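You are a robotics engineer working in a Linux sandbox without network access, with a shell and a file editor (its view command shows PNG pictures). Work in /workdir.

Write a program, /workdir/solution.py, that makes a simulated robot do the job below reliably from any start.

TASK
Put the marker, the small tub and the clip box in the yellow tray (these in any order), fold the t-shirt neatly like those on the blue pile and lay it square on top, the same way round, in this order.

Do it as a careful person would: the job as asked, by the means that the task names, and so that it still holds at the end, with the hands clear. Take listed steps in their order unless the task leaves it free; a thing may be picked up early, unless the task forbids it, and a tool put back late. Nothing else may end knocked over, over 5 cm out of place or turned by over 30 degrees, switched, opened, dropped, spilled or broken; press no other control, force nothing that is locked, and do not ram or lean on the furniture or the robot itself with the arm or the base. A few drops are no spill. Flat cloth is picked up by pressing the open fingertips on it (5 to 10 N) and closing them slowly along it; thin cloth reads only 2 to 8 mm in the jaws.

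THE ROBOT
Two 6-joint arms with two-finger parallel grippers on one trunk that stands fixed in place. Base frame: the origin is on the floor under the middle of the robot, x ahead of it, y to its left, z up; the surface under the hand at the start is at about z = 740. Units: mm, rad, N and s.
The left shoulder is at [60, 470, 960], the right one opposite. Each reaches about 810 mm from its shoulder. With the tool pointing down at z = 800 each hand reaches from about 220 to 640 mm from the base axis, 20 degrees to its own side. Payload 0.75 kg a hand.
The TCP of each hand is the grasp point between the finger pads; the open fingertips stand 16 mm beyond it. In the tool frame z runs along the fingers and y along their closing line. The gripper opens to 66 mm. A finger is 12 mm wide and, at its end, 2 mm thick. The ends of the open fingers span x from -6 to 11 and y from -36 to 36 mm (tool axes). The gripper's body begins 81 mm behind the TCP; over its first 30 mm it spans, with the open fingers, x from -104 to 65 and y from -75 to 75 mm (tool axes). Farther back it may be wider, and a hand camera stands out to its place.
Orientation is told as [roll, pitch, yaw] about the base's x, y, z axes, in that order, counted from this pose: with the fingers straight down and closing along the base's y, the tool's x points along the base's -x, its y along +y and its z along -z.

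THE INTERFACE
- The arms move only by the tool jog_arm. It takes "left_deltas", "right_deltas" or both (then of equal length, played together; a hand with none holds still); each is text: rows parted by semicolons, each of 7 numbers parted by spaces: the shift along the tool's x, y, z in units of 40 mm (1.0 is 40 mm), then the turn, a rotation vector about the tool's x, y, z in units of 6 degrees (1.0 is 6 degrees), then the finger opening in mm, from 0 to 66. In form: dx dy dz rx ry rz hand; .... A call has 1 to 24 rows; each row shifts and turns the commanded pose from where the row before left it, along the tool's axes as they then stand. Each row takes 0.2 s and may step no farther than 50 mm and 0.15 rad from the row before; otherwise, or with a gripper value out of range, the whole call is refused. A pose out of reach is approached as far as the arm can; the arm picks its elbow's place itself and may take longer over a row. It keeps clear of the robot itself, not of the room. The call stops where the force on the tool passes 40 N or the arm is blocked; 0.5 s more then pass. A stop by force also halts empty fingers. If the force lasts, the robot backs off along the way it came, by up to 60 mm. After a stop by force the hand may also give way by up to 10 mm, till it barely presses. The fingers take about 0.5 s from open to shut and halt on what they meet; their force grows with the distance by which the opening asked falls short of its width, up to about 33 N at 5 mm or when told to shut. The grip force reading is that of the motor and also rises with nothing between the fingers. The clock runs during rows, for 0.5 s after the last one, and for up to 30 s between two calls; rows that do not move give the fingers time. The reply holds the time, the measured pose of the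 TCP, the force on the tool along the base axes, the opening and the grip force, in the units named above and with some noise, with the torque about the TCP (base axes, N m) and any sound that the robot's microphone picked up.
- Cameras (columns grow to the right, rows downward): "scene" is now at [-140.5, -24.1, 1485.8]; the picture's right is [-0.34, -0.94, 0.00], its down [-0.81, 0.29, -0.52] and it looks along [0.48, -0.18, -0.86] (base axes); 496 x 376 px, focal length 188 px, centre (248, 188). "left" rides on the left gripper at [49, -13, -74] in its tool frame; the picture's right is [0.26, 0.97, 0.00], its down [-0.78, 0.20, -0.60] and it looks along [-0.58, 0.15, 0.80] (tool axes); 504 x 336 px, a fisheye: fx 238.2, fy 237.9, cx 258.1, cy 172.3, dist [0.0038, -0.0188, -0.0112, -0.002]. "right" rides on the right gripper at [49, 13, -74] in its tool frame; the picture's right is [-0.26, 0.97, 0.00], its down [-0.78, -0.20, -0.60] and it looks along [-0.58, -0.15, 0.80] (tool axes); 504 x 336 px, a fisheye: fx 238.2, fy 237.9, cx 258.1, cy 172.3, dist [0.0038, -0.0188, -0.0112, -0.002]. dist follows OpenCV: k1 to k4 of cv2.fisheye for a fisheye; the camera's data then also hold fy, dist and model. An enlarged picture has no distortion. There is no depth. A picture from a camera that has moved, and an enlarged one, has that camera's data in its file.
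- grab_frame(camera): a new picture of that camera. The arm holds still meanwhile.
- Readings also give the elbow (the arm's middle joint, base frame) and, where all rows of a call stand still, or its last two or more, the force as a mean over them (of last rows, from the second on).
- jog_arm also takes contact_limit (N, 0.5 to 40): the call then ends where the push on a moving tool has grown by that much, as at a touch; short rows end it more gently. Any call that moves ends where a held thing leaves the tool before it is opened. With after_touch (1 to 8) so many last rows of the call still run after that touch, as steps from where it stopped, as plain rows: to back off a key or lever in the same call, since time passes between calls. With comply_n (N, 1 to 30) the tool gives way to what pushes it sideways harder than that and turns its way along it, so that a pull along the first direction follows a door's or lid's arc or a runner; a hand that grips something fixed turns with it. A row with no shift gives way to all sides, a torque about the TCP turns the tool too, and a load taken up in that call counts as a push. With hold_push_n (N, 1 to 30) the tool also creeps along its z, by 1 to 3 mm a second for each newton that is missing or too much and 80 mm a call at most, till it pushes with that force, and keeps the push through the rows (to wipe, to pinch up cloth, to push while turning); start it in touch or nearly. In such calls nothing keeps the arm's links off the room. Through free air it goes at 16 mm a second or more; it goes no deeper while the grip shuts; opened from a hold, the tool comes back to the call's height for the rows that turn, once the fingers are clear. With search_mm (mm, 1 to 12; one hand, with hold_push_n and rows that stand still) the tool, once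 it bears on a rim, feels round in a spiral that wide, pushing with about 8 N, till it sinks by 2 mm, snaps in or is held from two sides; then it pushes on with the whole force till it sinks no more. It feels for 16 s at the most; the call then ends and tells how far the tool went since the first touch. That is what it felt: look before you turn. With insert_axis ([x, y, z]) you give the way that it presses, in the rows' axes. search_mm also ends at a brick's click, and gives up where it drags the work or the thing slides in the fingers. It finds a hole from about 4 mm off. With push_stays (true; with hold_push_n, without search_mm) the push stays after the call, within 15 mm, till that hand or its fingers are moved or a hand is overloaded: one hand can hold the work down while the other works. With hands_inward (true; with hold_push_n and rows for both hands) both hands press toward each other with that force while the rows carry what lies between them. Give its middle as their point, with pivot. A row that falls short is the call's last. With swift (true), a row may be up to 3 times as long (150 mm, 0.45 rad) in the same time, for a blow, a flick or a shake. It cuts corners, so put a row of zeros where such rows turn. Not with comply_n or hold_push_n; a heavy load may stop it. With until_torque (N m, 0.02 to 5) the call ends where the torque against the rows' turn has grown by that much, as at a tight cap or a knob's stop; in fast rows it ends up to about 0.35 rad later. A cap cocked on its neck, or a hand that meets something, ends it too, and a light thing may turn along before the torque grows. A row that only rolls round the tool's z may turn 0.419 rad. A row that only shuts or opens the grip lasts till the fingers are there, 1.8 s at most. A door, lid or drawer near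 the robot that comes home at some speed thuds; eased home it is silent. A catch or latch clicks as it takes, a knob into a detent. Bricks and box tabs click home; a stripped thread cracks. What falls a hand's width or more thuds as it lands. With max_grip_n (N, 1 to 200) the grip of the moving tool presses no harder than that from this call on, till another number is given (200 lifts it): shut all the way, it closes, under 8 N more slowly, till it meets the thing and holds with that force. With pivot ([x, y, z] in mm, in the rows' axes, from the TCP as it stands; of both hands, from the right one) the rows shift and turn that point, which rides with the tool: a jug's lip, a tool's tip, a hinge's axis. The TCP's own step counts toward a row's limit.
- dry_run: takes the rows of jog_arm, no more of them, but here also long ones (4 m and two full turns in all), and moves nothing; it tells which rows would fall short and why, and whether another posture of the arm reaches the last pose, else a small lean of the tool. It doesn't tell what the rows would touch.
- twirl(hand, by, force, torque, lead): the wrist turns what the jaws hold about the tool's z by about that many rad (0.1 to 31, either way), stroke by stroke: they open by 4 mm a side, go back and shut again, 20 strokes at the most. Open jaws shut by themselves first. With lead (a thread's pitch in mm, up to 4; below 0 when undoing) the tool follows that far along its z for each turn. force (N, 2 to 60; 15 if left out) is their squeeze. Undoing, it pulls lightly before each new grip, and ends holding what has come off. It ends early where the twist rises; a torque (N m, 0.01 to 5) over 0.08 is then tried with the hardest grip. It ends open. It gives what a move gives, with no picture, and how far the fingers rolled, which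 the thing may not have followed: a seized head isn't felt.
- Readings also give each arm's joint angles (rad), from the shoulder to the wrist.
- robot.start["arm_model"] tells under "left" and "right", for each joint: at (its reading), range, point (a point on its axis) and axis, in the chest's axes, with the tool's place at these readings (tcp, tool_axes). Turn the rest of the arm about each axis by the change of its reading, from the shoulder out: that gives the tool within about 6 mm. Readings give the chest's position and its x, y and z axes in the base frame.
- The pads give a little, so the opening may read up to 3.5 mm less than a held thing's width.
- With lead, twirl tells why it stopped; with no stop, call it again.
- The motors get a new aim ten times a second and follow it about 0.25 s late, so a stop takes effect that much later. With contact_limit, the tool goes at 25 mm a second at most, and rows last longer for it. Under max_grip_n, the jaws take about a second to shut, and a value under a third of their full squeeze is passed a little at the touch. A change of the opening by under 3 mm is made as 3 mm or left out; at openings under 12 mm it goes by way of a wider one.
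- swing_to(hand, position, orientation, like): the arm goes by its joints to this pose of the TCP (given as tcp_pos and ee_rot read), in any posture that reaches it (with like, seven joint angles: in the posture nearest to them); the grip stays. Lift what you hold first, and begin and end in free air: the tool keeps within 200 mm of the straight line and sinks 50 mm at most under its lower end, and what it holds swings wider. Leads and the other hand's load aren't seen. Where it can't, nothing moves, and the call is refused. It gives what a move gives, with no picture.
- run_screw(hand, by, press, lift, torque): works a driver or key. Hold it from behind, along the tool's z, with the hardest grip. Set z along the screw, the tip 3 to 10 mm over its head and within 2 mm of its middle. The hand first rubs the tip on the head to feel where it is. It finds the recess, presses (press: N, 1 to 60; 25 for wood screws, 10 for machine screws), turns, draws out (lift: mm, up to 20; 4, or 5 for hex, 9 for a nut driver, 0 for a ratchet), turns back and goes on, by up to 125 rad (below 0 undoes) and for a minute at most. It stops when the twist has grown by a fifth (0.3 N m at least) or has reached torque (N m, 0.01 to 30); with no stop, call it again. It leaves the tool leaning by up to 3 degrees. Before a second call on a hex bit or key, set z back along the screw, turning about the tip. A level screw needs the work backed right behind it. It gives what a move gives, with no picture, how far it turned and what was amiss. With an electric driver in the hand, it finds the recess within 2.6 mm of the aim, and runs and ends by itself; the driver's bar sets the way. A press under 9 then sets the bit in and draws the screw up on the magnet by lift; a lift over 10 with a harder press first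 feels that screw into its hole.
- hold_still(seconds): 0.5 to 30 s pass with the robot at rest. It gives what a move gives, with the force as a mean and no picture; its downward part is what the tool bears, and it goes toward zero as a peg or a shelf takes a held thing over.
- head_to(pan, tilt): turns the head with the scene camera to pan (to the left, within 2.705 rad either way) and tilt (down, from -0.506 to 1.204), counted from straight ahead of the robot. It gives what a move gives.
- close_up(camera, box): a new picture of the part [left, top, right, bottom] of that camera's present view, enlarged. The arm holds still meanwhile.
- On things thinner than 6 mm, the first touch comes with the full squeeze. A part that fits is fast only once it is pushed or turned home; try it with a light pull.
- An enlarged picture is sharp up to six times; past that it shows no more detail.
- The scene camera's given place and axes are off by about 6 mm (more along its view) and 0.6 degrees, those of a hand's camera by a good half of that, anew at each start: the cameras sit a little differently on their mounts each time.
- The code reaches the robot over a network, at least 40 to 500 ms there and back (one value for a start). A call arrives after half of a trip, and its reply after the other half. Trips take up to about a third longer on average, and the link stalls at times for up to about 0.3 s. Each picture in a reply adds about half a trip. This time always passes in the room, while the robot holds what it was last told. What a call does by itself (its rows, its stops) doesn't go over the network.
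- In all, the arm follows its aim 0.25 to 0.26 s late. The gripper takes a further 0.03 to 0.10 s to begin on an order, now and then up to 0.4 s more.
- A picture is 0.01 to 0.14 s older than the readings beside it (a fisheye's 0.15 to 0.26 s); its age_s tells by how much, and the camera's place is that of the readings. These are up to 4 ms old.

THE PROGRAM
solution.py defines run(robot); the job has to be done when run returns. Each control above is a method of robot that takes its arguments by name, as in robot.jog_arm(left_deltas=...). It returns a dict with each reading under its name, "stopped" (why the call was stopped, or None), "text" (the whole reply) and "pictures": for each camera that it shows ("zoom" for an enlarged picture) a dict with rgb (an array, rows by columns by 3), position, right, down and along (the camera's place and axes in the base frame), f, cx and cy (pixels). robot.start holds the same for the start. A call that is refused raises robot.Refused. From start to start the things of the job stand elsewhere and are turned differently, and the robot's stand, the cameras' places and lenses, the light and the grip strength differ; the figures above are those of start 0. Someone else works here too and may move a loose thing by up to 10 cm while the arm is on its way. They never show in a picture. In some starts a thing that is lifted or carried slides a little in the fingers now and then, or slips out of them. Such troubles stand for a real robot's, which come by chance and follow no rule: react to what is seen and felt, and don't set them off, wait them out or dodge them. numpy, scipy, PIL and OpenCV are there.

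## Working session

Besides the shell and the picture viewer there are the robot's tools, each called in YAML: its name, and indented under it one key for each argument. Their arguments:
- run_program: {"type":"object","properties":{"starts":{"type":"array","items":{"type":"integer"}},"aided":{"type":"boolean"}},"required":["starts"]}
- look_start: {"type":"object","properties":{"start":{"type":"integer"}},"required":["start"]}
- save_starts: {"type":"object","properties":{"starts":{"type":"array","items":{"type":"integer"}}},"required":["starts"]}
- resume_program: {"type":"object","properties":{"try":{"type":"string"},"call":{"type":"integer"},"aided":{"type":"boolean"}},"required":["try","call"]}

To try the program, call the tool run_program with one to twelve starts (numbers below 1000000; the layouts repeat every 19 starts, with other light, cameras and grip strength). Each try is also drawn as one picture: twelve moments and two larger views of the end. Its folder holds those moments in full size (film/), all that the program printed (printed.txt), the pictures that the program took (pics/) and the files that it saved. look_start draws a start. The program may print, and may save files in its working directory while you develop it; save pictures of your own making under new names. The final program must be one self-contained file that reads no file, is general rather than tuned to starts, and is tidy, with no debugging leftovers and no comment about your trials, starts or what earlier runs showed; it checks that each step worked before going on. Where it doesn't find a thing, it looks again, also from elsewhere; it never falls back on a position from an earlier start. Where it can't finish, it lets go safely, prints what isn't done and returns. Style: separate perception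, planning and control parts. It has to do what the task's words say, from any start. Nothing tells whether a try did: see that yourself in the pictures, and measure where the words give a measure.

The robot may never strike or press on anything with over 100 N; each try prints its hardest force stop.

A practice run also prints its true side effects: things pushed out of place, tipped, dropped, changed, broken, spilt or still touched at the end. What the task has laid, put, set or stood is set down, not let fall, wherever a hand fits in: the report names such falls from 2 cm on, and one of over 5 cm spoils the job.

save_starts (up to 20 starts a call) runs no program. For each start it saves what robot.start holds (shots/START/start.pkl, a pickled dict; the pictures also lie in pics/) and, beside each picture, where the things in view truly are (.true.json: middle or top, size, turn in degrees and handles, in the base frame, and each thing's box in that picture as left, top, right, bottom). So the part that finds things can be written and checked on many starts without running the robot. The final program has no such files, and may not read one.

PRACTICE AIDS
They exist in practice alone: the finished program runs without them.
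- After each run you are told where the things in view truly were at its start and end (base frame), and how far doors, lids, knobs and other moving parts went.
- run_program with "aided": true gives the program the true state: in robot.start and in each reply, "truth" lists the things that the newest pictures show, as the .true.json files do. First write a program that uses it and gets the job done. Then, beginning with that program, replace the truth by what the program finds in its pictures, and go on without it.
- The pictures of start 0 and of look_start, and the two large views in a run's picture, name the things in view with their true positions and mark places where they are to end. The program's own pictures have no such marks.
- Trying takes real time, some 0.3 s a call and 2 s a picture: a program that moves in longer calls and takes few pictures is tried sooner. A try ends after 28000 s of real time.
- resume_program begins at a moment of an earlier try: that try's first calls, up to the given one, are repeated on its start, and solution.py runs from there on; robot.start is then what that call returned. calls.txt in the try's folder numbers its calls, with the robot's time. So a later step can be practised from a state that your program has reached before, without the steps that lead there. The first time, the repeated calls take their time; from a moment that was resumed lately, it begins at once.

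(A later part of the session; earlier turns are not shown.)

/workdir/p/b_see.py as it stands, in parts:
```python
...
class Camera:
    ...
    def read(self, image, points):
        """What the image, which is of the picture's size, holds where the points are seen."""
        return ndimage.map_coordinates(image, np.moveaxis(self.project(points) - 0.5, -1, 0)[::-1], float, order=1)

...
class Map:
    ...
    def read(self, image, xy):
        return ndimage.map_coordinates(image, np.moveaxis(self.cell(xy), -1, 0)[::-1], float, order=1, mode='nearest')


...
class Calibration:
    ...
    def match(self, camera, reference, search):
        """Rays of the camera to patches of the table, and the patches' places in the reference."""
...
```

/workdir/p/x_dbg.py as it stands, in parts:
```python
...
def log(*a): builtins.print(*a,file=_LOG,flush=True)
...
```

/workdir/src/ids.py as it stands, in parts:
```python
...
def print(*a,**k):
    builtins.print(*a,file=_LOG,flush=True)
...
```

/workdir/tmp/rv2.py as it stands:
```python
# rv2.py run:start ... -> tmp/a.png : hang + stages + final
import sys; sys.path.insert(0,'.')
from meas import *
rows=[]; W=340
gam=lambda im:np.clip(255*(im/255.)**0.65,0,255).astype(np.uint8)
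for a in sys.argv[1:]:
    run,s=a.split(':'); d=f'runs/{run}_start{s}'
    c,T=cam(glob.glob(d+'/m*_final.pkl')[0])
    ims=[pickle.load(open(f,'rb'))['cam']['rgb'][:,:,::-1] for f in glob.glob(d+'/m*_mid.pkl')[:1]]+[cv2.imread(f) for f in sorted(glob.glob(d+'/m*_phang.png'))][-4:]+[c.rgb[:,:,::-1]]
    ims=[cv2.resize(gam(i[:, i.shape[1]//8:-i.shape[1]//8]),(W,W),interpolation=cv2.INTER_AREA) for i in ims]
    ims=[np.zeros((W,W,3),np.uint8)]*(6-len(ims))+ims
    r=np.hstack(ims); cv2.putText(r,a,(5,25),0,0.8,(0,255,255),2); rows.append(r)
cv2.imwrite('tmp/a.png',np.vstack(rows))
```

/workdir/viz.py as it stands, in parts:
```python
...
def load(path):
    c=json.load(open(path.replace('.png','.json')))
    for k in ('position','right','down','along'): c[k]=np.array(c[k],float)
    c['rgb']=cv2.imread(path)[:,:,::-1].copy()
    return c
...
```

View /workdir/tmp/b.png

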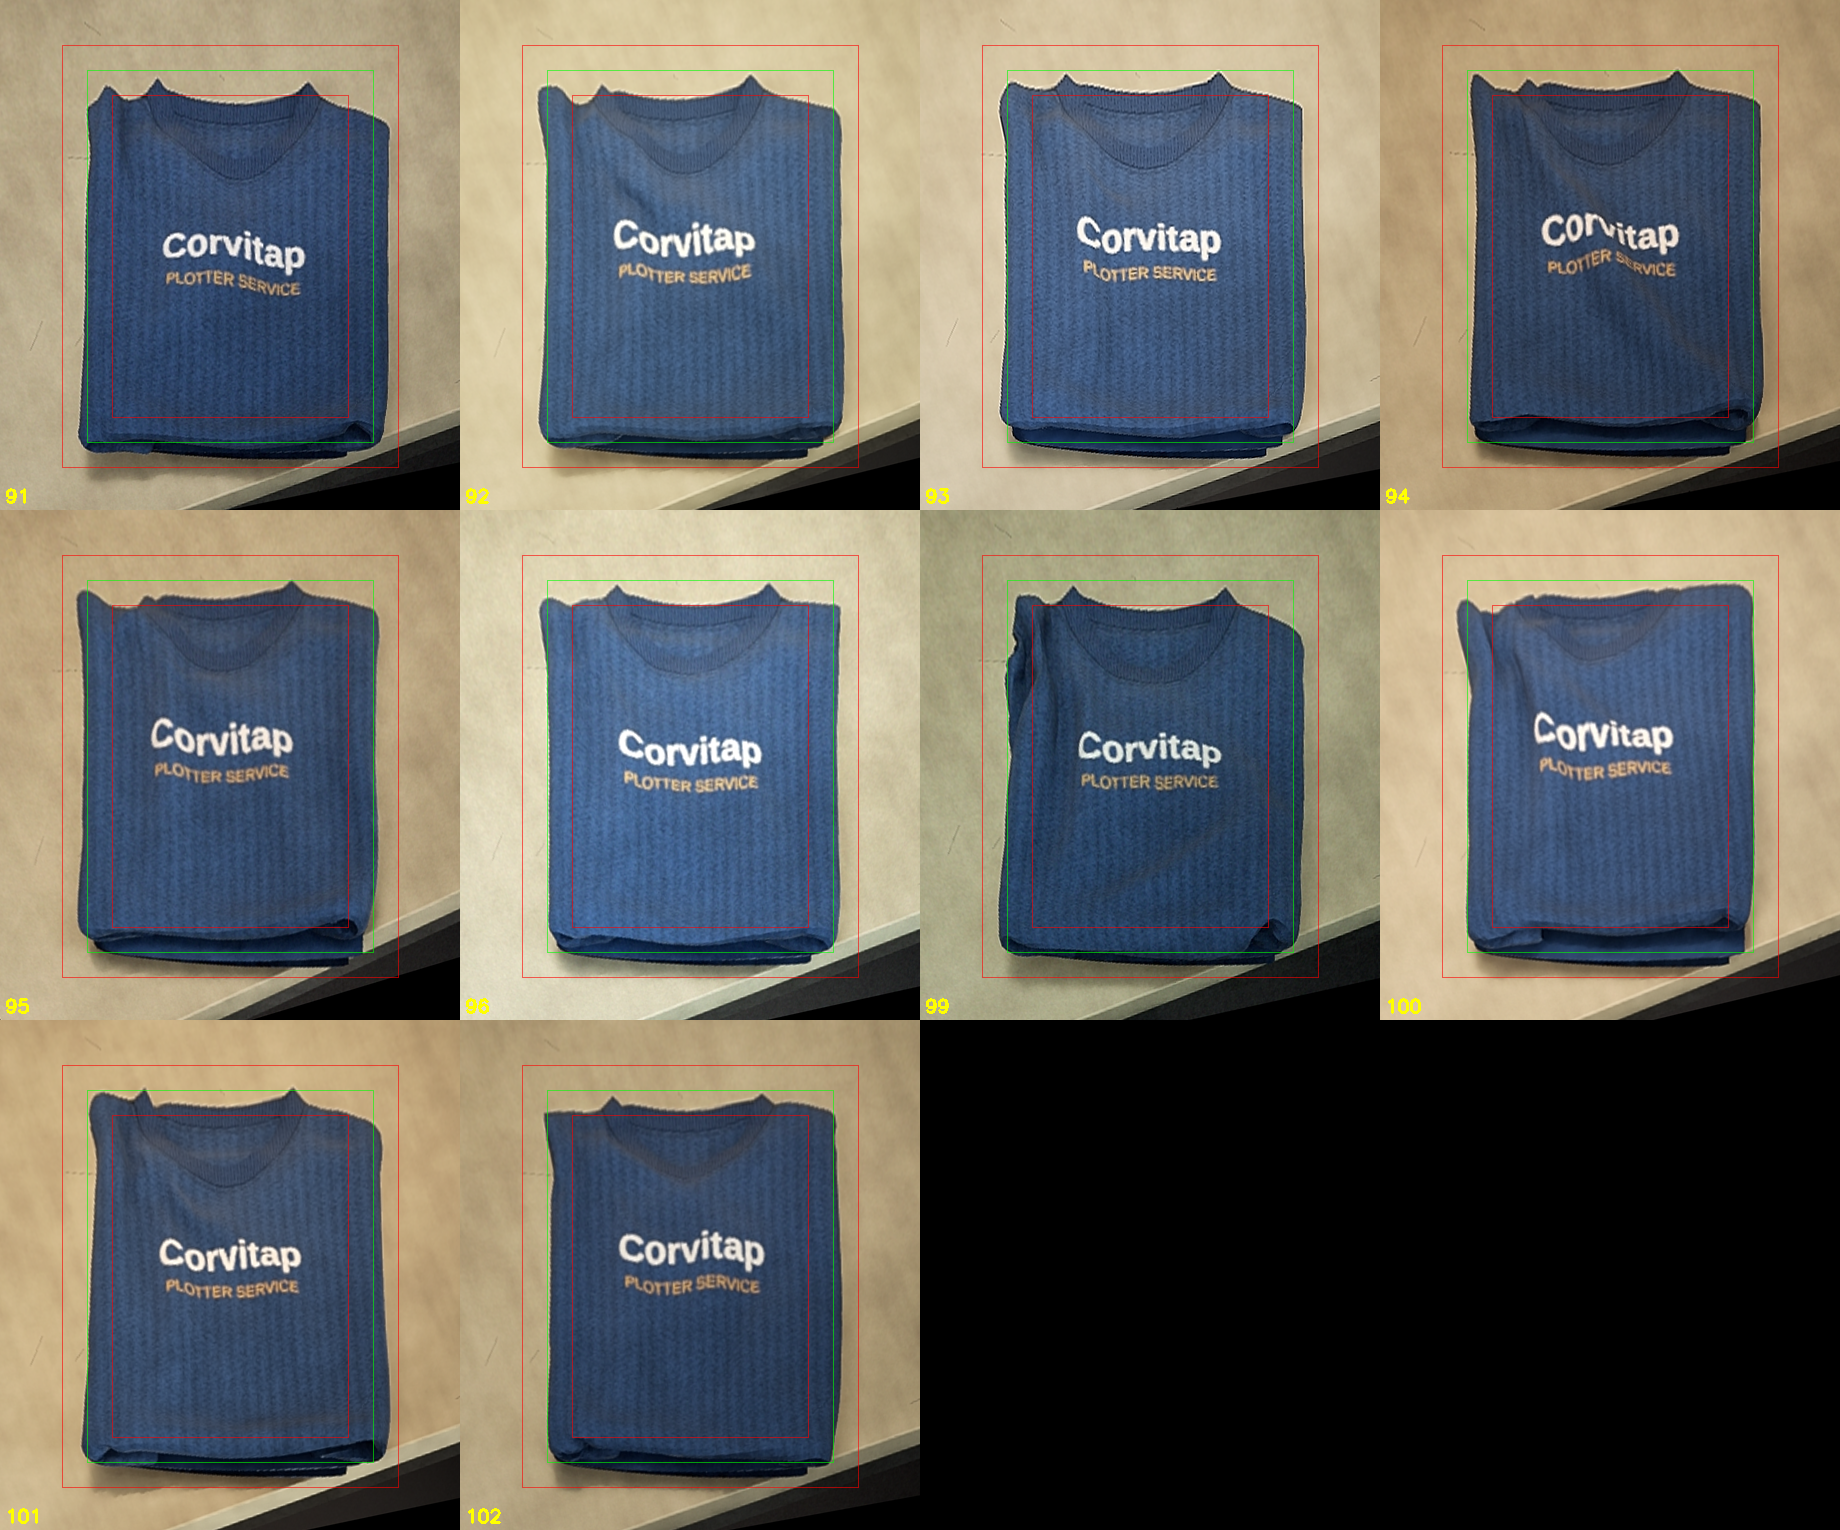

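```bash
cd /workdir && grep -E "^##|^=>|!!" runs/037_start97/log.txt | tail -22 | cut -c1-200; ls runs/037_start97/pics | tail -30; sed -n '/lay_on_pile/,/Pile.put_back/p' runs/037_start98/log.txt | cut -c1-420; grep -B3 -A8 "CLINGS True" runs/037_start98/log.txt | cut -c1-250
```

```text
## Tidying.find (tray) call 48 t 51.6 real 83
=> find F(356,161;-4.3)
=> put_in None
## Tidying.put_in  call 56 t 61.4 real 95
## Tidying.hover (clip box, F(516,135;-3.8), dict_items([(Kind(name='tray', hues=(33, 58), size=(220, 150), corner=10, heights=(2, 30))) call 56 t 61.4 real 95
=> hover Grasp(xy=array([521.3, 137.9]), yaw=np.float64(-93.81969116069092), shift=np.float64(0.0),
## Tidying.find (tray) call 66 t 73.7 real 107
=> find F(356,161;-4.3)
=> put_in None
## Tidying.find (clip box) call 75 t 84.8 real 120
=> find F(320,109;7.7)
## Tidying.put_in  call 80 t 88.1 real 125
## Tidying.hover (marker, F(660,169;13.1), dict_items([(Kind(name='tray', hues=(33, 58), size=(220, 150), corner=10, heights=(2, 30))) call 80 t 88.1 real 125
=> hover Grasp(xy=array([657. , 168.2]), yaw=np.float64(-77.91151400193178), shift=np.float64(0.0),
## Tidying.find (tray) call 101 t 110.5 real 149
=> find F(356,161;-4.3)
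=> put_in None
## Tidying.find (clip box) call 110 t 121.9 real 163
!! Tidying find Failure('the clip box is not to be seen')
!! Tidying fill Failure('the clip box is not to be seen')
## Folding.put_down () call 124 t 133.6 real 180
=> put_down None
101_left.json
101_left.png
105_left.json
105_left.png
107_left.json
107_left.png
110_left.json
110_left.png
113_left.json
113_left.png
120_zoom.json
120_zoom.png
130_zoom.json
130_zoom.png
131_zoom.json
131_zoom.png
134_zoom.json
134_zoom.png
135_zoom.json
135_zoom.png
136_zoom.json
136_zoom.png
139_left.json
139_left.png
141_left.json
141_left.png
143_left.json
143_left.png
145_left.json
145_left.png
## Folding.lay_on_pile () call 205 t 238.6 real 1303
## Folding.see_folded () call 205 t 238.6 real 1303
## Folding.see (8, 180) call 205 t 238.6 real 1303
=> see (<<run_path>.Cloth object at 0x7fe4c8de6520>, F(203,212;173.2))
EDGE 374.0 366 382
=> see_folded (<<run_path>.Cloth object at 0x7fe4c8de6520>, F(203,212;173.2))
EDGE 374.0 366 382
## Folding.pinch ({left:H(547,26;-187;[35. -4.]), right:H(291,69;26;[24. 12.])}, {left:2.6, right:4.4}, {left:[-7.9  0.9], right:[17.9 -2.1]}) call 207 t 238.6 real 1304
  #208 t=241.8 r=1307 n=8 {'swift': True} L[544.  31. 846.] e[-3.  4. -4.] a[0. 1. 0.] F[-6.  7.  0.] w56.0 R[291.  64. 847.] e[-1. -5. -3.] a[-1.  1. -0.] F[-2. -7.  0.] w65.9 
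  #209 t=242.8 r=1310 n=2 {} L[545.  29. 770.] e[-2.  3.  2.] a[0. 1. 0.] F[ 1. -2.  1.] w56.0 R[292.  68. 771.] e[ 1. -1.  3.] a[-1.  0. -0.] F[1. 3. 2.] w65.9 
  #210 t=243.8 r=1322 n=1 {} L[546.  29. 763.] e[-2.  2. -5.] a[0. 0. 0.] F[-2.  3.  1.] w56.0 R[291.  68. 765.] e[-1. -1. -3.] a[-0. -0.  0.] F[1. 2. 0.] w65.9 
  #211 t=244.6 r=1332 n=1 {} L[548.  26. 766.] e[ 0.  0. -2.] a[ 0.  0. -0.] F[-5.  6.  2.] w56.0 R[290.  66. 764.] e[-2. -3. -4.] a[-1.  0.  0.] F[-1. -4.  1.] w65.9 
  #212 t=246.1 r=1351 n=2 {} L[549.  25. 744.] e[ 1. -2.  2.] a[-0. -0. -0.] F[-1.  2.  2.] w56.0 R[291.  70. 750.] e[-1.  1.  8.] a[ 0. -0.  0.] F[-2. -4.  9.] w62.2 
  #213 t=247.3 r=1366 n=3 {'hold_push_n': 12, 'insert_axis': [-0.0719326531149232, -1.984325037825863e-17, 0.9974094907578129]} L[556.  20. 743.] e[ 8. -7.  1.] a[-1. -1. -1.] F[-8.  7.  8.] w56.2 R[292.  72. 750.] e[1. 3. 8.] a[ 1. -0.  1.] F[-3. -7. 13.] w62.2 
  #214 t=253.1 r=1468 n=2 {'max_grip_n': 200, 'hold_push_n': 12, 'insert_axis': [-0.0719326531149232, -1.984325037825863e-17, 0.9974094907578129]} L[565.  18. 743.] e[10. -1. -0.] a[-1. -2. -1.] F[-9.  9. 13.] w6.1 R[299.  75. 749.] e[ 7.  3. -1.] a[ 1. -1.  0.] F[-2. -6. 15.] w8.3 
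  #215 t=255.0 r=1499 n=4 {} L[555.  28. 757.] e[-10.  10. -41.] a[ 2.  1. -0.] F[ 4. -5. -3.] w3.0 R[295.  63. 769.] e[ -4. -12. -35.] a[-2.  1. -0.] F[ 1.  2. -3.] w7.8 
=> pinch {left:H(547,26;-187;[35. -4.]), right:H(291,69;26;[24. 12.])}
  #219 t=264.0 r=1624 n=29 {} L[ 368.  153. 1178.] e[  5.  -7. -17.] a[ 2.  1. -1.] F[ 2. -3.  0.] w2.7 R[ 411.  -98. 1192.] e[-0.  2. -3.] a[-0.  1. -0.] F[-7. -5. -8.] w7.7 
  #220 t=265.2 r=1636 n=3 {} L[ 367.  154. 1179.] e[  5.  -6. -16.] a[ 1.  1. -1.] F[ 4. -6.  2.] w2.7 R[ 411.  -98. 1192.] e[-0.  2. -3.] a[-0.  1. -0.] F[-6. -5. -7.] w7.7 
SKEW -19.1 dz -12.7
  #222 t=269.7 r=1697 n=18 {} L[ 325.  -32. 1230.] e[  5.  -4. -10.] a[ 0.  0. -0.] F[ 1. -1. -1.] w2.6 R[ 567. -126. 1257.] e[ 1.  3. -1.] a[0. 1. 0.] F[1. 1. 2.] w7.7 
  #223 t=270.9 r=1708 n=3 {} L[ 327.  -34. 1225.] e[  7.  -6. -14.] a[ 1.  1. -0.] F[ 3. -2.  1.] w2.6 R[ 567. -126. 1257.] e[ 1.  3. -2.] a[0. 1. 0.] F[2. 1. 2.] w7.7 
  #225 t=271.9 r=1720 n=15 {} L[ 316.  -56. 1212.] e[0. 0. 0.] a[0. 0. 0.] F[-3.  4. -4.] w2.6 R[ 571. -139. 1223.] e[0. 0. 0.] a[0. 0. 0.] F[8. 3. 3.] w7.7  right hand out of reach, approached as far as the arm can: row 2 (row 2: joint 6 at its end (1 is at the shoulder); short by 13.0 mm and 0.087 rad)
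  #227 t=273.0 r=1732 n=14 {} L[ 311.  -60. 1215.] e[0. 0. 0.] a[0. 0. 0.] F[-3.  5. -3.] w2.6 R[ 570. -139. 1223.] e[0. 0. 0.] a[0. 0. 0.] F[4. 3. 1.] w7.7  right hand out of reach, approached as far as the arm can: row 1 (row 1: joint 6 at its end (1 is at the shoulder); short by 16.0 mm and 0.122 rad)
!! Folding lay_on_pile Mishap('the hands were stopped with the t-shirt')
## Folding.put_down () call 227 t 273.0 real 1732
  #228 t=273.9 r=1742 n=1 {} L[ 313.  -62. 1229.] e[-7. -1. 14.] a[-1. -0. -0.] F[-2.  1. -1.] w2.6 R[ 570. -143. 1249.] e[-10.  -4.  26.] a[ 1. -2.  0.] F[-8. -2. -7.] w7.7 
  #230 t=275.0 r=1755 n=14 {} L[ 320.  -66. 1182.] e[0. 0. 0.] a[0. 0. 0.] F[-2.  2. -3.] w2.6 R[ 575. -142. 1230.] e[0. 0. 0.] a[0. 0. 0.] F[4. 2. 2.] w7.7  right hand out of reach, approached as far as the arm can: row 1 (row 1: joint 6 at its end (1 is at the shoulder); short by 14.0 mm and 0.0 rad)
  #231 t=276.2 r=1790 n=2 {} L[ 319.  -65. 1186.] e[-1.  1.  4.] a[-0. -0. -0.] F[-3.  3. -4.] w39.7 R[ 576. -141. 1229.] e[ 1.  0. -1.] a[ 0. -0.  0.] F[7. 1. 4.] w39.7 
  #232 t=277.7 r=1801 n=4 {} L[ 317.  -60. 1332.] e[-3.  5. 10.] a[-1. -0. -1.] F[ 1.  0. -1.] w39.7 R[ 585. -143. 1361.] e[10. -1. -9.] a[-1.  1. -0.] F[-1. -0. -2.] w39.7 
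=> put_down None
  #233 t=280.5 r=1805 n=11 {'swift': True} L[342. 474. 977.] e[ 2. -6. -3.] a[-3.  0. -0.] F[ 6. -0.  1.] w39.7 R[ 342. -476.  978.] e[ 2.  4. -2.] a[ 2. -0.  0.] F[ 4. -1.  2.] w39.7 
## Pile.put_back () call 233 t 280.5 real 1805
  #140 t=149.2 r=555 n=16 {} L[716. 317. 752.] e[-11.  -9. -23.] a[-0.  3. -1.] F[10. -5.  1.] w3.0 R[ 614. -184.  836.] e[-72.   3.  76.] a[-10.  22.   0.] F[-9. -2. -1.] w3.4 
  #141 t=151.6 r=590 n=2 {} L[715. 311. 752.] e[-12. -15. -23.] a[-0.  3. -1.] F[-7.  1.  1.] w40.0 R[ 617. -187.  836.] e[-69.  -0.  76.] a[-10.  21.  -0.] F[5. 1. 2.] w40.3 
  #143 t=153.6 r=606 n=6 {} L[708. 328. 764.] e[  18.   -2. -151.] a[-0. -0. -0.] F[10. -2. -2.] w40.0 R[ 643. -198.  871.] e[ -5.  -1. -27.] a[-1.  3. -0.] F[12.  6.  1.] w40.3 
CLINGS True
  #147 t=157.2 r=631 n=28 {} L[619. 331. 748.] e[ -9.   3. -16.] a[0. 2. 0.] F[-6.  1.  0.] w40.0 
CLINGS False
=> shake_out None
## Folding.smooth () call 148 t 157.2 real 633
## Folding.see (4, 100) call 148 t 157.2 real 633
  #149 t=159.2 r=653 n=5 {'swift': True} L[344. 480. 970.] e[  4.  -0. -10.] a[-0.  2. -1.] F[4. 1. 0.] w40.0 R[ 343. -478.  975.] e[ 3.  2. -5.] a[-0.  1.  0.] F[4. 0. 1.] w40.3 
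=> see (<<run_path>.Cloth object at 0x7fe4c8daafd0>, F(338,422;99.0))
EDGE 677.3 678 676
```

```bash
cd /workdir && sed -n '/Folding.shake_out/,/Pile.fetch\|lay_on_pile/p' runs/037_start98/log.txt | cut -c1-460 | head -64; sed -n 138,148p runs/037_start98/calls.txt; grep -n "#14[0-5]" runs/037_start96/log.txt | cut -c1-250; python3 - <<'E'
import cv2,numpy as np
d='runs/037_start97/pics/'
ims=[cv2.imread(d+f+'.png') for f in ('130_zoom','131_zoom','134_zoom','139_left','141_left','145_left')]
ims=[cv2.resize(i,(660,480)) for i in ims]
cv2.imwrite('tmp/a.png',np.vstack([np.hstack(ims[:3]),np.hstack(ims[3:])]))
E
```

```text
## Folding.shake_out () call 123 t 116.6 real 156
## Folding.see (4) call 123 t 116.6 real 156
=> see (<<run_path>.Cloth object at 0x7fe4c8faf8c0>, None)
## Folding.pinch ({left:H(418,-6;-41;[ 4. -3.]), right:H(318,-400;-22;[-9.  4.])}, {left:1.5, right:1.5}) call 125 t 116.6 real 157
  #126 t=119.6 r=159 n=6 {'swift': True} L[422.  -1. 858.] e[5. 5. 8.] a[ 1. -2.  0.] F[-5.  7. -1.] w47.5 R[ 317. -401.  851.] e[-0. -1.  1.] a[0. 0. 0.] F[0. 0. 2.] w56.0 
  #127 t=120.6 r=160 n=2 {} L[426.  -6. 791.] e[ 8.  1. 16.] a[ 0. -2. -0.] F[ 1. -2.  1.] w47.5 R[ 318. -399.  777.] e[1. 1. 2.] a[-0.  0. -0.] F[ 1. -0.  1.] w56.0 
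  #128 t=121.4 r=162 n=1 {} L[419.  -6. 774.] e[ 1.  1. -1.] a[ 0. -0.  0.] F[ 1. -3.  1.] w47.5 
  #129 t=122.4 r=168 n=2 {} L[419.  -5. 743.] e[1. 1. 1.] a[ 0. -0.  0.] F[ 0. -1.  1.] w47.5 R[ 318. -399.  743.] e[1. 1. 1.] a[-0.  0. -0.] F[ 1. -0.  3.] w56.0 
  #130 t=123.6 r=180 n=3 {'hold_push_n': 10, 'insert_axis': [-0.037079744455305944, -8.384448724718477e-18, 0.9993123093121526]} L[420.  -7. 740.] e[ 3. -1. -2.] a[-0. -1.  0.] F[-4.  5. 11.] w47.5 R[ 319. -399.  742.] e[1. 1. 0.] a[ 0. -0. -0.] F[ 0. -2. 19.] w56.2 
  #131 t=129.4 r=254 n=2 {'max_grip_n': 200, 'hold_push_n': 10, 'insert_axis': [-0.037079744455305944, -8.384448724718477e-18, 0.9993123093121526]} L[423.  -8. 740.] e[ 3. -1. -0.] a[-1. -1.  0.] F[ 1. -1. 14.] w5.8 R[ 318. -399.  743.] e[-1.  0.  0.] a[ 0.  0. -0.] F[ 2.  0. 12.] w3.5 
  #132 t=130.8 r=278 n=4 {} L[414.   1. 763.] e[-10.   9. -32.] a[2. 1. 0.] F[ 7. -9. -2.] w5.4 R[ 308. -402.  785.] e[-10.  -3. -13.] a[-0.  2.  0.] F[-3.  0. -3.] w3.5 
=> pinch {left:H(418,-6;-41;[ 4. -3.]), right:H(318,-400;-22;[-9.  4.])}
  #136 t=134.1 r=341 n=11 {'swift': True} L[427.  50. 965.] e[0. 0. 0.] a[0. 0. 0.] F[ 1. -2. -3.] w5.4 R[ 348. -392.  996.] e[0. 0. 0.] a[0. 0. 0.] F[-0.  1. -4.] w3.4  left hand out of reach, approached as far as the arm can: row 4 (row 4: the arm is stretched; short by 12.0 mm and 0.017 rad)
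  #137 t=139.2 r=423 n=21 {} L[ 474.  193. 1433.] e[-6. 15. 13.] a[-1. -0. -0.] F[ 2. -6.  3.] w4.8 R[ 473. -333. 1432.] e[-7.  5. 12.] a[-0. -0.  1.] F[-2.  1. -7.] w3.4 
  #138 t=144.4 r=491 n=23 {} L[306. 319. 858.] e[ 6. -9. 18.] a[-3. -3.  1.] F[ 1. -3.  2.] w3.0 R[ 305. -187.  854.] e[ 5.  1. 14.] a[ 0. -2. -0.] F[-0.  2.  1.] w3.4 
  #140 t=149.2 r=555 n=16 {} L[716. 317. 752.] e[-11.  -9. -23.] a[-0.  3. -1.] F[10. -5.  1.] w3.0 R[ 614. -184.  836.] e[-72.   3.  76.] a[-10.  22.   0.] F[-9. -2. -1.] w3.4 
  #141 t=151.6 r=590 n=2 {} L[715. 311. 752.] e[-12. -15. -23.] a[-0.  3. -1.] F[-7.  1.  1.] w40.0 R[ 617. -187.  836.] e[-69.  -0.  76.] a[-10.  21.  -0.] F[5. 1. 2.] w40.3 
  #143 t=153.6 r=606 n=6 {} L[708. 328. 764.] e[  18.   -2. -151.] a[-0. -0. -0.] F[10. -2. -2.] w40.0 R[ 643. -198.  871.] e[ -5.  -1. -27.] a[-1.  3. -0.] F[12.  6.  1.] w40.3 
CLINGS True
  #147 t=157.2 r=631 n=28 {} L[619. 331. 748.] e[ -9.   3. -16.] a[0. 2. 0.] F[-6.  1.  0.] w40.0 
CLINGS False
=> shake_out None
## Folding.smooth () call 148 t 157.2 real 633
## Folding.see (4, 100) call 148 t 157.2 real 633
  #149 t=159.2 r=653 n=5 {'swift': True} L[344. 480. 970.] e[  4.  -0. -10.] a[-0.  2. -1.] F[4. 1. 0.] w40.0 R[ 343. -478.  975.] e[ 3.  2. -5.] a[-0.  1.  0.] F[4. 0. 1.] w40.3 
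=> see (<<run_path>.Cloth object at 0x7fe4c8daafd0>, F(338,422;99.0))
EDGE 677.3 678 676
=> smooth F(338,422;99.0)
## Folding.fold_across (F(338,422;99.0)) call 151 t 159.2 real 657
## Folding.pinch ({left:H(566,80;9;[30.  5.]), right:H(274,46;9;[0. 0.])}, {left:2.8, right:2.8}) call 151 t 159.2 real 657
  #152 t=162.2 r=661 n=7 {'swift': True} L[564.  86. 847.] e[-2.  5. -3.] a[ 1.  1. -0.] F[-6.  7. -1.] w56.0 R[270.  43. 847.] e[-3. -3. -3.] a[-1.  0. -0.] F[-3. -8. -1.] w56.3 
  #153 t=163.2 r=662 n=2 {} L[564.  83. 772.] e[-2.  3.  4.] a[0. 1. 0.] F[ 2. -2.  1.] w56.0 R[271.  45. 770.] e[-2. -1.  2.] a[-1.  0.  0.] F[0. 3. 2.] w56.3 
  #154 t=164.0 r=663 n=1 {} L[564.  82. 762.] e[-2.  1. -6.] a[1. 0. 0.] F[-4.  4.  2.] w56.0 R[273.  46. 764.] e[-1. -0. -4.] a[-0. -0.  0.] F[0. 2. 0.] w56.3 
  #155 t=164.8 r=665 n=1 {} L[565.  81. 763.] e[-1.  0. -5.] a[ 0.  0. -0.] F[-3.  4. -0.] w56.0 R[273.  45. 764.] e[-0. -1. -4.] a[-0.  0.  0.] F[-2. -6.  0.] w56.3 
  #156 t=165.9 r=669 n=2 {} L[566.  79. 745.] e[ 0. -1.  3.] a[ 0. -0. -0.] F[-6.  5.  4.] w56.0 R[276.  46. 745.] e[ 2. -0.  3.] a[ 0. -0.  0.] F[-2. -1.  2.] w56.3 
  #157 t=167.7 r=689 n=3 {'hold_push_n': 10, 'insert_axis': [0.2609257506021145, -4.924810387345832e-18, 0.9653588719418489]} L[570.  77. 746.] e[ 4. -3.  4.] a[-0. -1. -0.] F[-7.  6.  9.] w56.2 R[277.  49. 743.] e[3. 3. 1.] a[ 1. -0.  0.] F[-1. -2. 14.] w55.7 
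  #158 t=173.5 r=783 n=2 {'max_grip_n': 200, 'hold_push_n': 10, 'insert_axis': [0.2609257506021145, -4.924810387345832e-18, 0.9653588719418489]} L[575.  76. 745.] e[ 6. -1. -0.] a[-1. -2. -1.] F[-4.  2. 12.] w5.0 R[277.  49. 743.] e[ 1. -0. -0.] a[ 1. -0.  0.] F[ 1.  2. 15.] w3.0 
  #159 t=175.1 r=808 n=4 {} L[566.  84. 763.] e[-10.   7. -38.] a[ 2.  1. -0.] F[ 4. -4. -3.] w4.2 R[272.  37. 770.] e[ -5. -11. -28.] a[-2.  1.  0.] F[ 0. -1. -3.] w3.0 
=> pinch {left:H(566,80;9;[30.  5.]), right:H(274,46;9;[0. 0.])}
  #163 t=184.3 r=939 n=31 {} L[ 249.  363. 1176.] e[ 5. -3. -4.] a[ 0. -0. -0.] F[ 2. -3.  2.] w3.8 R[ 236.   74. 1180.] e[-0.  2.  0.] a[1. 0. 0.] F[-1.  2.  1.] w3.0 
  #164 t=185.3 r=950 n=2 {} L[ 248.  363. 1176.] e[ 4. -3. -4.] a[ 0. -0. -0.] F[ 3. -2.  2.] w3.8 R[ 236.   74. 1179.] e[-0.  2. -1.] a[0. 0. 0.] F[0. 2. 2.] w3.0 
  #166 t=191.7 r=1031 n=26 {} L[568. 365. 765.] e[-4. -1. -3.] a[-1. -0. -0.] F[-7.  3.  2.] w4.0 R[559.  69. 765.] e[-5. -3. -3.] a[-1.  1. -0.] F[-5. -7.  3.] w3.0 
  #167 t=192.9 r=1044 n=2 {} L[568. 366. 764.] e[-4.  0. -4.] a[-1. -0. -0.] F[-4.  1.  1.] w22.1 R[560.  69. 766.] e[-4. -3. -2.] a[-1.  1. -0.] F[-5. -7.  2.] w22.1 
  #168 t=194.8 r=1063 n=6 {} L[565. 346. 884.] e[ -4.   2. -23.] a[ 1.  2. -0.] F[-1.  0. -2.] w22.1 R[537.  47. 869.] e[ -2.  -3. -29.] a[-2.  2. -0.] F[ 8.  8. -1.] w22.1 
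=> fold_across None
## Folding.unpleat () call 168 t 194.8 real 1063
## Folding.see_folded () call 168 t 194.8 real 1063
## Folding.see (8, 180) call 168 t 194.8 real 1063
  #169 t=196.8 r=1066 n=6 {'swift': True} L[343. 480. 972.] e[ 3.  0. -8.] a[-0.  1. -0.] F[5. 0. 1.] w22.1 R[ 343. -480.  972.] e[ 3. -0. -8.] a[0. 1. 1.] F[ 5.  1. -0.] w22.1 
=> see (<<run_path>.Cloth object at 0x7fe4c8daafd0>, F(213,189;180.8))
EDGE 375.2 377 374
=> see_folded (<<run_path>.Cloth object at 0x7fe4c8daafd0>, F(213,189;180.8))
DROOP 29.3
## Body.drag ({left:H(383,201;-30;[ 0. -0.]), right:H(338,6;60;[0. 0.])}, {left:H(383,201;-30;[ 0. -0.]), right:H(322,-46;60;[0. 0.])}, 8, 8) call 171 t 196.8 real 1067
  #172 t=199.3 r=1072 n=6 {'swift': True} L[381. 209. 878.] e[-2.  9.  0.] a[1. 1. 0.] F[-4.  3. -0.] w36.0 R[337.  -3. 878.] e[-1. -9.  0.] a[-1.  1. -0.] F[-5. -6. -1.] w36.0 
  #173 t=200.5 r=1073 n=3 {} L[384. 202. 777.] e[0. 2. 3.] a[0. 0. 0.] F[2. 0. 2.] w36.0 R[339.   2. 777.] e[ 1. -5.  3.] a[-1.  0. -0.] F[1. 2. 3.] w36.0 
  #174 t=201.3 r=1078 n=1 {} L[383. 201. 772.] e[ 0.  1. -2.] a[ 0.  0. -0.] F[ 1. -0.  2.] w36.0 R[336.   4. 769.] e[-2. -3. -5.] a[-1.  0.  0.] F[-3. -5.  2.] w36.0 
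  #175 t=202.1 r=1084 n=1 {} R[337.   8. 771.] e[-1.  1. -3.] a[ 0. -0.  0.] F[0. 1. 1.] w36.0 
  #176 t=203.1 r=1093 n=2 {} L[383. 201. 746.] e[-0. -0. -1.] a[-0. -0. -0.] F[ 1. -0.  1.] w36.0 R[339.  11. 751.] e[1. 5. 4.] a[ 1. -1.  0.] F[1. 2. 2.] w36.0 
  #177 t=204.5 r=1112 n=4 {'hold_push_n': 8, 'insert_axis': [0.0, 0.0, 0.9999999995]} L[385. 200. 741.] e[ 1. -1. -6.] a[-0. -1. -0.] F[-2.  3. 14.] w36.0 R[339.  12. 746.] e[ 1.  6. -1.] a[ 1. -1.  0.] F[-4. -8. 12.] w36.0 
  #178 t=205.7 r=1134 n=3 {'hold_push_n': 8, 'insert_axis': [0.0, 0.0, 0.9999999995]} L[384. 200. 741.] e[ 1. -1. -0.] a[-0. -0. -0.] F[ 5. -2. 10.] w36.0 R[323. -41. 745.] e[ 1.  6. -1.] a[ 1. -1. -0.] F[4. 9. 8.] w36.2 
  #179 t=206.9 r=1152 n=3 {} L[374. 205. 844.] e[-10.   5. -17.] a[ 1.  2. -1.] F[-1. -0. -2.] w36.0 R[316. -52. 843.] e[ -7. -12. -21.] a[-1.  1. -0.] F[-1. -1. -3.] w36.0 
=> drag None
## Folding.see_folded () call 181 t 208.5 real 1161
138 149.2 s swing_to
139 151.6 s jog_arm
140 152.5 s jog_arm
141 153.6 s swing_to
142 153.7 s close_up
143 154.6 s jog_arm
144 155.8 s swing_to
145 157.2 s jog_arm
146 157.2 s close_up
147 159.2 s jog_arm
148 159.4 s close_up
134:  #140 t=155.1 r=591 n=6 {} L[685. 333. 883.] e[ -5.   3. -32.] a[ 0.  3. -0.] F[ 1. -0. -3.] w40.3 R[ 644. -201.  867.] e[ -4.  -4. -31.] a[-1.  3.  0.] F[ 7.  3. -0.] w39.9 
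140:  #143 t=157.4 r=595 n=5 {'swift': True} L[342. 479. 974.] e[ 2. -1. -6.] a[-0.  1.  0.] F[ 5. -0.  0.] w40.3 R[ 342. -475.  969.] e[  2.   5. -11.] a[-0.  1.  0.] F[ 4. -0.  0.] w39.9 
```

View /workdir/tmp/a.png

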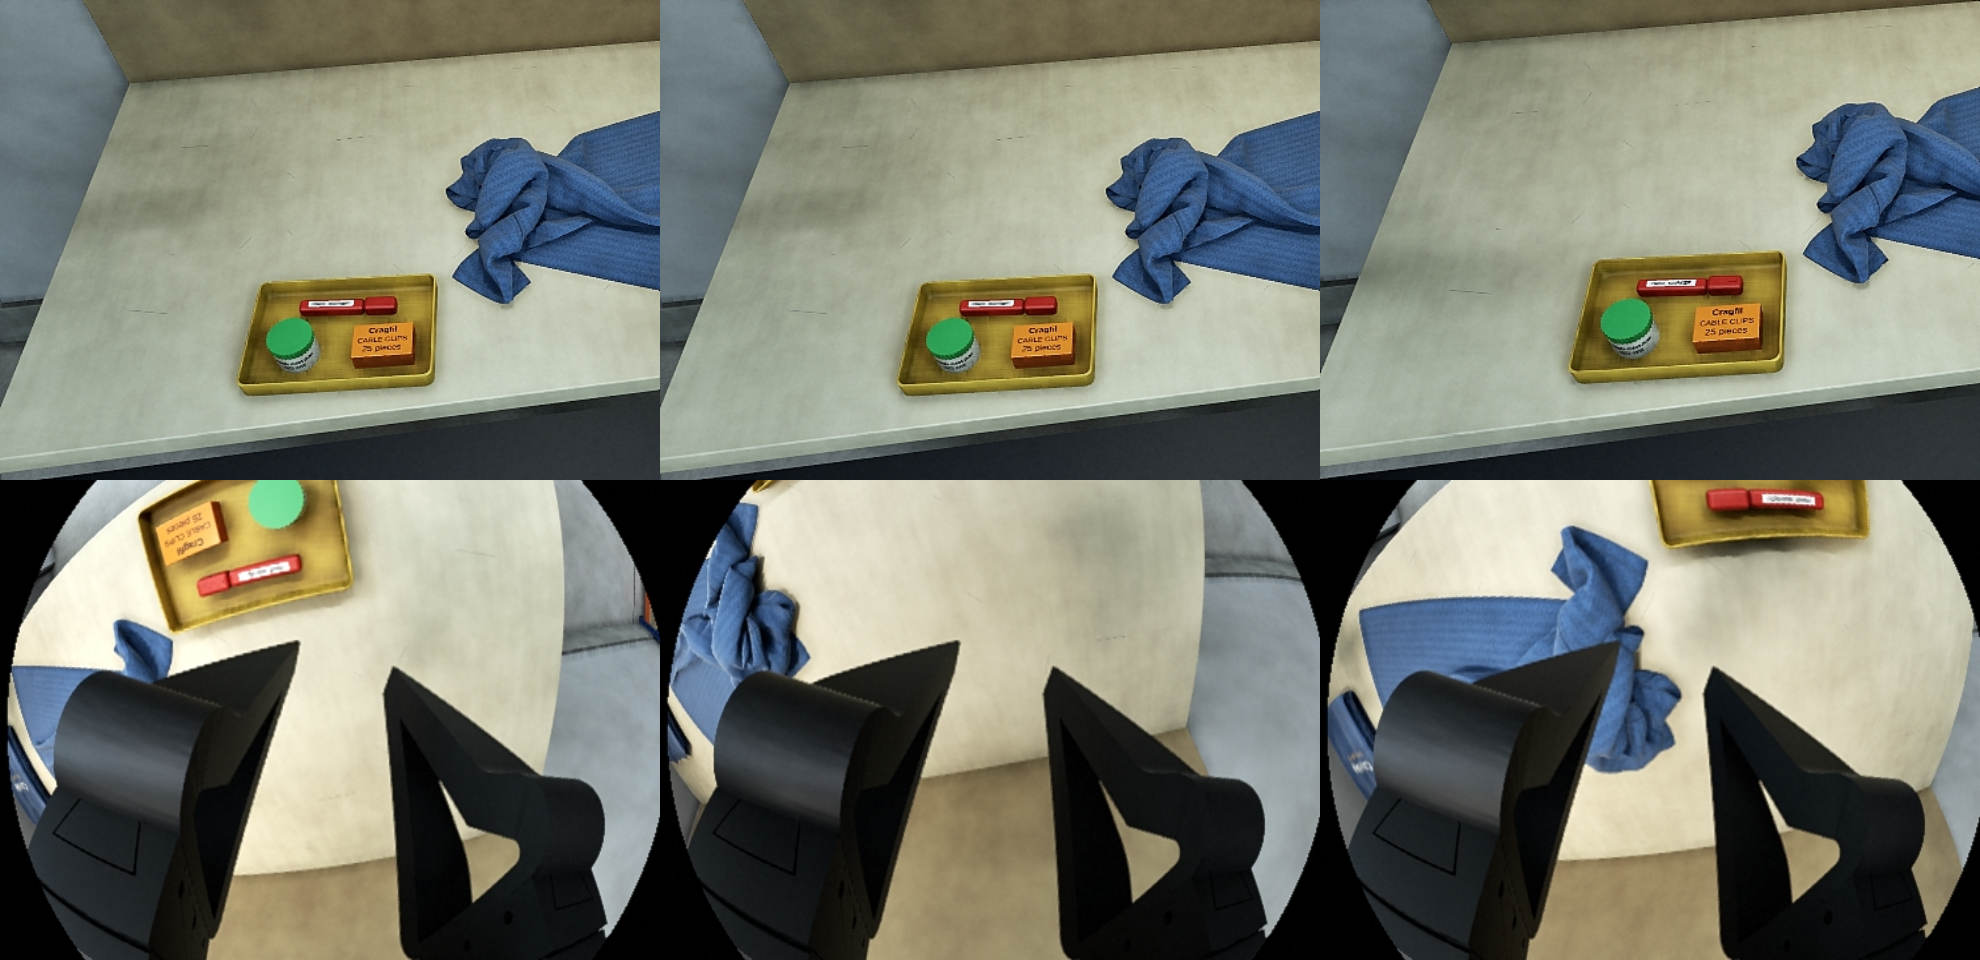

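```bash
cd /workdir && python3 - <<'E'
import pickle,glob,numpy as np
np.set_printoptions(precision=1,suppress=True,linewidth=200)
for s in (98,96,99): print(s,pickle.load(open(f'runs/037_start{s}/m01_cal.pkl','rb'))[1])
f=glob.glob('shots/*/start.pkl')[0]; st=pickle.load(open(f,'rb'))
for h in ('left','right'):
    m=st['arm_model'][h]; print(h,[(j['range']) for j in (m['joints'] if 'joints' in m else m)] if not isinstance(m,dict) or 'joints' in m else m)
E
grep -h "out of reach" runs/02[3-7]*/log.txt runs/03*/log.txt | sed 's/.*\(left\|right\) hand out of reach/\1/' | cut -c1-200 | sed 's/[0-9.]\+/N/g' | sort | uniq -c | sort -rn | head; grep -c "out of reach" runs/03*/log.txt | grep -v ":0"; ls runs/037_start98; sed -n 128,146p runs/037_start98/calls.txt
```

```text
98 {'left': array([  0.4,  -0.3,  -0.1,  -0.8,  -3.8,   2.3, -16.1,   0.6,  -3.6]), 'right': array([-0. , -0.5,  0.8, -0.2, -0.6, -2.4,  1.9,  2.5,  0.5])}
96 {'left': array([ 0.1,  0. ,  0.4, -0.1,  0.6, -1.8,  4.6,  1.1,  1.5]), 'right': array([-0.8,  0.2,  0.1,  2.8, -1.8, -1.8, -5.1, -3.5,  3.8])}
99 {'left': array([ 0.4, -0. , -0.3, -0.4, -2.1,  1.4, -8.2, -2.3, -2. ]), 'right': array([  0.5,  -0.1,   0.1,  -1.2,  -3.7,   2.1, -10.9,   3.4,   0.5])}
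left {'at': [0.7203, 0.17733, 0.0, 1.43867, -0.0007, 1.53903, 0.71908], 'range': [[-3.05433, 3.05433], [-1.81514, 1.22173], [0.0, 0.0], [0.03491, 3.10669], [-3.05433, 3.05433], [-1.8326, 2.19911], [-3.05433, 3.05433]], 'point': [[60.0, 470.0, -48.1], [60.0, 470.0, 0.0], [60.0, 470.0, 0.0], [143.8, 396.4, 284.8], [294.0, 264.6, 275.7], [369.1, 198.7, 271.2], [368.1, 199.7, 166.5]], 'axis': [[0.0, 0.0, -1.0], [0.6596, 0.7516, 0.0], [0.0, 0.0, 0.0], [0.6596, 0.7516, 0.0], [-0.7508, 0.659, 0.0452], [0.6597, 0.7516, 0.0006], [0.0097, -0.0093, 0.9999]], 'slides': [False, False, False, False, False, False, False], 'tcp': [367.2, 200.6, 71.5], 'tool_axes': [[-1.0, 0.0005, 0.0089], [0.0006, 1.0, 0.0093], [-0.0089, 0.0093, -0.9999]]}
right {'at': [1.05749, 0.31748, 0.0, 1.0938, 0.00017, 1.74428, 1.05627], 'range': [[-3.05433, 3.05433], [-1.81514, 1.22173], [0.0, 0.0], [0.03491, 3.10669], [-3.05433, 3.05433], [-1.8326, 2.19911], [-3.05433, 3.05433]], 'point': [[60.0, -470.0, -48.0], [60.0, -470.0, 0.0], [60.0, -470.0, 0.0], [133.8, -339.1, 266.4], [230.7, -167.1, 298.2], [279.2, -81.1, 314.1], [278.5, -82.4, 209.3]], 'axis': [[0.0, 0.0, 1.0], [-0.8712, 0.491, 0.0], [0.0, 0.0, 0.0], [-0.8712, 0.491, 0.0], [0.4848, 0.8601, 0.1588], [-0.8712, 0.491, 0.0001], [-0.007, -0.0121, -0.9999]], 'slides': [False, False, False, False, False, False, False], 'tcp': [277.9, -83.5, 114.3], 'tool_axes': [[-1.0, -0.0005, 0.0062], [-0.0006, 0.9999, -0.0121], [-0.0062, -0.0121, -0.9999]]}
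     37 left, approached as far as the arm can: row N (row N: joint N at its end (N is at the shoulder); short by N mm and N rad)
     15 right, approached as far as the arm can: row N (row N: joint N at its end (N is at the shoulder); short by N mm and N rad)
      5 left, approached as far as the arm can: row N (row N: the arm is stretched; short by N mm and N rad)
      2 right, approached as far as the arm can: row N (row N: the arm would meet the robot's body; short by N mm and N rad)
      2 right, approached as far as the arm can: row N (row N: the arm would meet the other arm; short by N mm and N rad)
      1 left, approached as far as the arm can: row N (row N: the arm would meet the other arm; short by N mm and N rad)
      1 !! Folding shake_out Mishap('a place on the cloth is out of reach')
      1 !! Folding fold_across Mishap('a place on the cloth is out of reach')
runs/031_start70/log.txt:1
runs/031_start71/log.txt:1
runs/031_start74/log.txt:1
runs/031_start78/log.txt:1
runs/033_start79/log.txt:4
runs/033_start80/log.txt:1
runs/033_start82/log.txt:1
runs/033_start83/log.txt:1
runs/033_start84/log.txt:1
runs/033_start85/log.txt:2
runs/033_start86/log.txt:1
runs/033_start90/log.txt:1
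runs/037_start91/log.txt:1
runs/037_start98/log.txt:7
calls.txt
film
film.png
log.txt
m01_cal.pkl
m02_pile.pkl
m03_wall.pkl
m04_see.pkl
m05_top.png
m06_see.pkl
m07_top.png
m08_see.pkl
m09_top.png
m10_see.pkl
m11_top.png
m12_pile.pkl
m13_pile.pkl
m14_see.pkl
m15_top.png
m16_mid.pkl
m17_pile.pkl
m18_pile.pkl
m19_pile.pkl
m20_pile.pkl
m21_pile.pkl
m22_wall.pkl
pics
printed.txt
solution.py
128 122.4 s jog_arm
129 123.6 s jog_arm
130 129.4 s jog_arm
131 130.8 s jog_arm
132 131.8 s swing_to
133 132.6 s swing_to
134 134.1 s jog_arm
135 139.2 s jog_arm
136 144.4 s jog_arm
137 147.6 s jog_arm
138 149.2 s swing_to
139 151.6 s jog_arm
140 152.5 s jog_arm
141 153.6 s swing_to
142 153.7 s close_up
143 154.6 s jog_arm
144 155.8 s swing_to
145 157.2 s jog_arm
146 157.2 s close_up
```

```bash
cd /workdir && for d in runs/02[67]_* runs/03[137]_*; do python3 - $d <<'E'
import sys,re
d=sys.argv[1]; C=[l.split() for l in open(d+'/calls.txt') if l.split()[0].isdigit()]
L=open(d+'/log.txt').read().split('\n')
# moves whose last call was a swing_to (resync after falling short)
out=[];ctx=''
for l in L:
    if l.startswith('##'): ctx=l.split()[1]
    m=re.match(r'  #(\d+) t=([\d.]+)',l)
    if m:
        t=float(m[2]); c=[c for c in C if abs(float(c[1])-t)<0.06]
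        if any(x[3]=='swing_to' for x in c) and not any(x[3]=='jog_arm' for x in c): out.append(ctx+' '+' '.join(re.findall(r'[LR]\[.*?\] e\[.*?\]',l)))
for o in out: print(d[5:],o)
E
done 2>&1 | head -40
```

```text
026_start43 Folding.pinch L[720. 329. 771.] e[-7.  3. -4.] R[ 683. -186.  761.] e[-3.  1.  1.]
027_start66 Tidying.find L[340. 239. 747.] e[-2.  2. -8.]
037_start98 Folding.pinch L[716. 317. 752.] e[-11.  -9. -23.] R[ 614. -184.  836.] e[-72.   3.  76.]
037_start98 Folding.pinch L[708. 328. 764.] e[  18.   -2. -151.] R[ 643. -198.  871.] e[ -5.  -1. -27.]
```

```bash
cd /workdir && python3 tmp/rv2.py 037:99 037:100 037:95 037:94; cp tmp/a.png tmp/c.png; python3 tmp/sh.py 037; for s in 99 100; do sed -n '/lay_on_pile/,/LAID/p' runs/037_start$s/log.txt | grep -E "pinch|max_grip|n=4 " | cut -c1-400; done
```

```text
037_start91 [13. 21. 32. 44. 59. 69.] fold 383.0 corner [143.  38.]
037_start92 [11. 19. 29. 39. 48. 62.] fold 381.0 corner [149.  28.]
037_start93 [ 9. 18. 27. 37. 50. 65.] fold 378.0 corner [153.  34.]
037_start94 [10. 21. 32. 43. 55. 65.] fold 376.0 corner [138.  19.]
037_start95 [10. 21. 31. 41. 52. 66.] fold 376.0 corner [152.  22.]
037_start96 [10. 20. 29. 40. 52. 60.] fold 370.0 corner [149.  31.]
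037_start99 [12. 22. 33. 56. 67. 72.] fold 371.0 corner [108.  20.]
037_start100 [11. 19. 30. 40. 50. 60.] fold 386.0 corner [154.  30.]
037_start101 [12. 23. 35. 45. 58. 72.] fold 376.0 corner [136.  26.]
037_start102 [11. 23. 34. 45. 60. 74.] fold 383.0 corner [145.  29.]
## Folding.pinch ({left:H(567,85;-183;[22. -1.]), right:H(308,109;10;[22.  4.])}, {left:2.6, right:4.4}, {left:[-8.   0.4], right:[18.  -0.8]}) call 180 t 256.8 real 1197
  #187 t=273.9 r=1363 n=2 {'max_grip_n': 200, 'hold_push_n': 12, 'insert_axis': [-0.0021816598331571273, 2.754517311137224e-18, 0.9999976196366444]} L[584.  77. 744.] e[ 8. -4. -0.] a[-1. -2. -0.] F[-4.  2. 14.] w6.2 R[318. 110. 750.] e[ 7.  0. -0.] a[ 0. -1.  0.] F[-2. -5. 15.] w7.3 
  #188 t=275.6 r=1391 n=4 {} L[573.  87. 758.] e[-11.  10. -40.] a[1. 1. 0.] F[ 2. -3. -4.] w6.2 R[312.  99. 766.] e[ -5. -11. -39.] a[-3.  1. -0.] F[ 5. 12. -2.] w7.0 
=> pinch {left:H(567,85;-183;[22. -1.]), right:H(308,109;10;[22.  4.])}
  #253 t=384.9 r=2146 n=1 {'max_grip_n': 200} L[661. 482. 756.] e[3. 0. 4.] a[-0. -1. -0.] F[2. 0. 5.] w3.1 
  #257 t=393.7 r=2154 n=4 {} L[368. 320. 872.] e[-5.  0. -8.] a[ 1.  1. -1.] F[-1.  1. -3.] w16.5 
  #258 t=395.3 r=2154 n=4 {'swift': True} L[340. 476. 966.] e[  0.  -4. -14.] a[-0.  2. -0.] F[ 0. -0. -2.] w16.5 R[ 335. -487.  972.] e[-5. -7. -8.] a[-0.  1. -1.] F[-5.  1. -2.] w65.8 
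## Folding.pinch ({left:H(577,98;-180;[23. -0.]), right:H(321,112;13;[25.  6.])}, {left:2.6, right:4.4}, {left:[-8.  0.], right:[18.  -0.1]}) call 212 t 228.0 real 933
  #219 t=239.3 r=1010 n=2 {'max_grip_n': 200, 'hold_push_n': 12, 'insert_axis': [0.021814885022621393, -2.738186028357082e-19, 0.9997620265327212]} L[590.  90. 745.] e[ 6. -3. -0.] a[-1. -2. -0.] F[-10.   6.  13.] w4.8 R[334. 121. 750.] e[ 9.  3. -0.] a[ 2. -2.  0.] F[ -3. -10.  14.] w6.7 
  #220 t=240.7 r=1035 n=4 {} L[581. 100. 758.] e[-10.  10. -41.] a[ 2.  1. -0.] F[ 3. -3. -2.] w4.8 R[329. 108. 767.] e[ -5. -13. -38.] a[-2.  0. -0.] F[ 4. 12. -2.] w6.3 
=> pinch {left:H(577,98;-180;[23. -0.]), right:H(321,112;13;[25.  6.])}
  #260 t=296.7 r=1634 n=4 {'swift': True} R[ 377. -223.  910.] e[ -5.  -5. -10.] a[0. 2. 0.] F[-3. -3. -1.] w65.9 
  #290 t=331.0 r=1810 n=1 {'max_grip_n': 200} L[666. 481. 750.] e[ 1.  1. -2.] a[0. 0. 0.] F[-3. -1.  2.] w3.3 
  #294 t=338.2 r=1821 n=4 {} L[369. 263. 870.] e[ -7.   3. -10.] a[ 1.  1. -1.] F[ 0.  0. -2.] w16.6 
  #295 t=339.7 r=1822 n=4 {'swift': True} L[336. 478. 971.] e[-4. -2. -9.] a[-1.  2. -0.] F[ 1. -0. -3.] w16.6 R[ 333. -482.  975.] e[-7. -2. -5.] a[ 0.  2. -0.] F[-3.  0. -1.] w65.9 
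```

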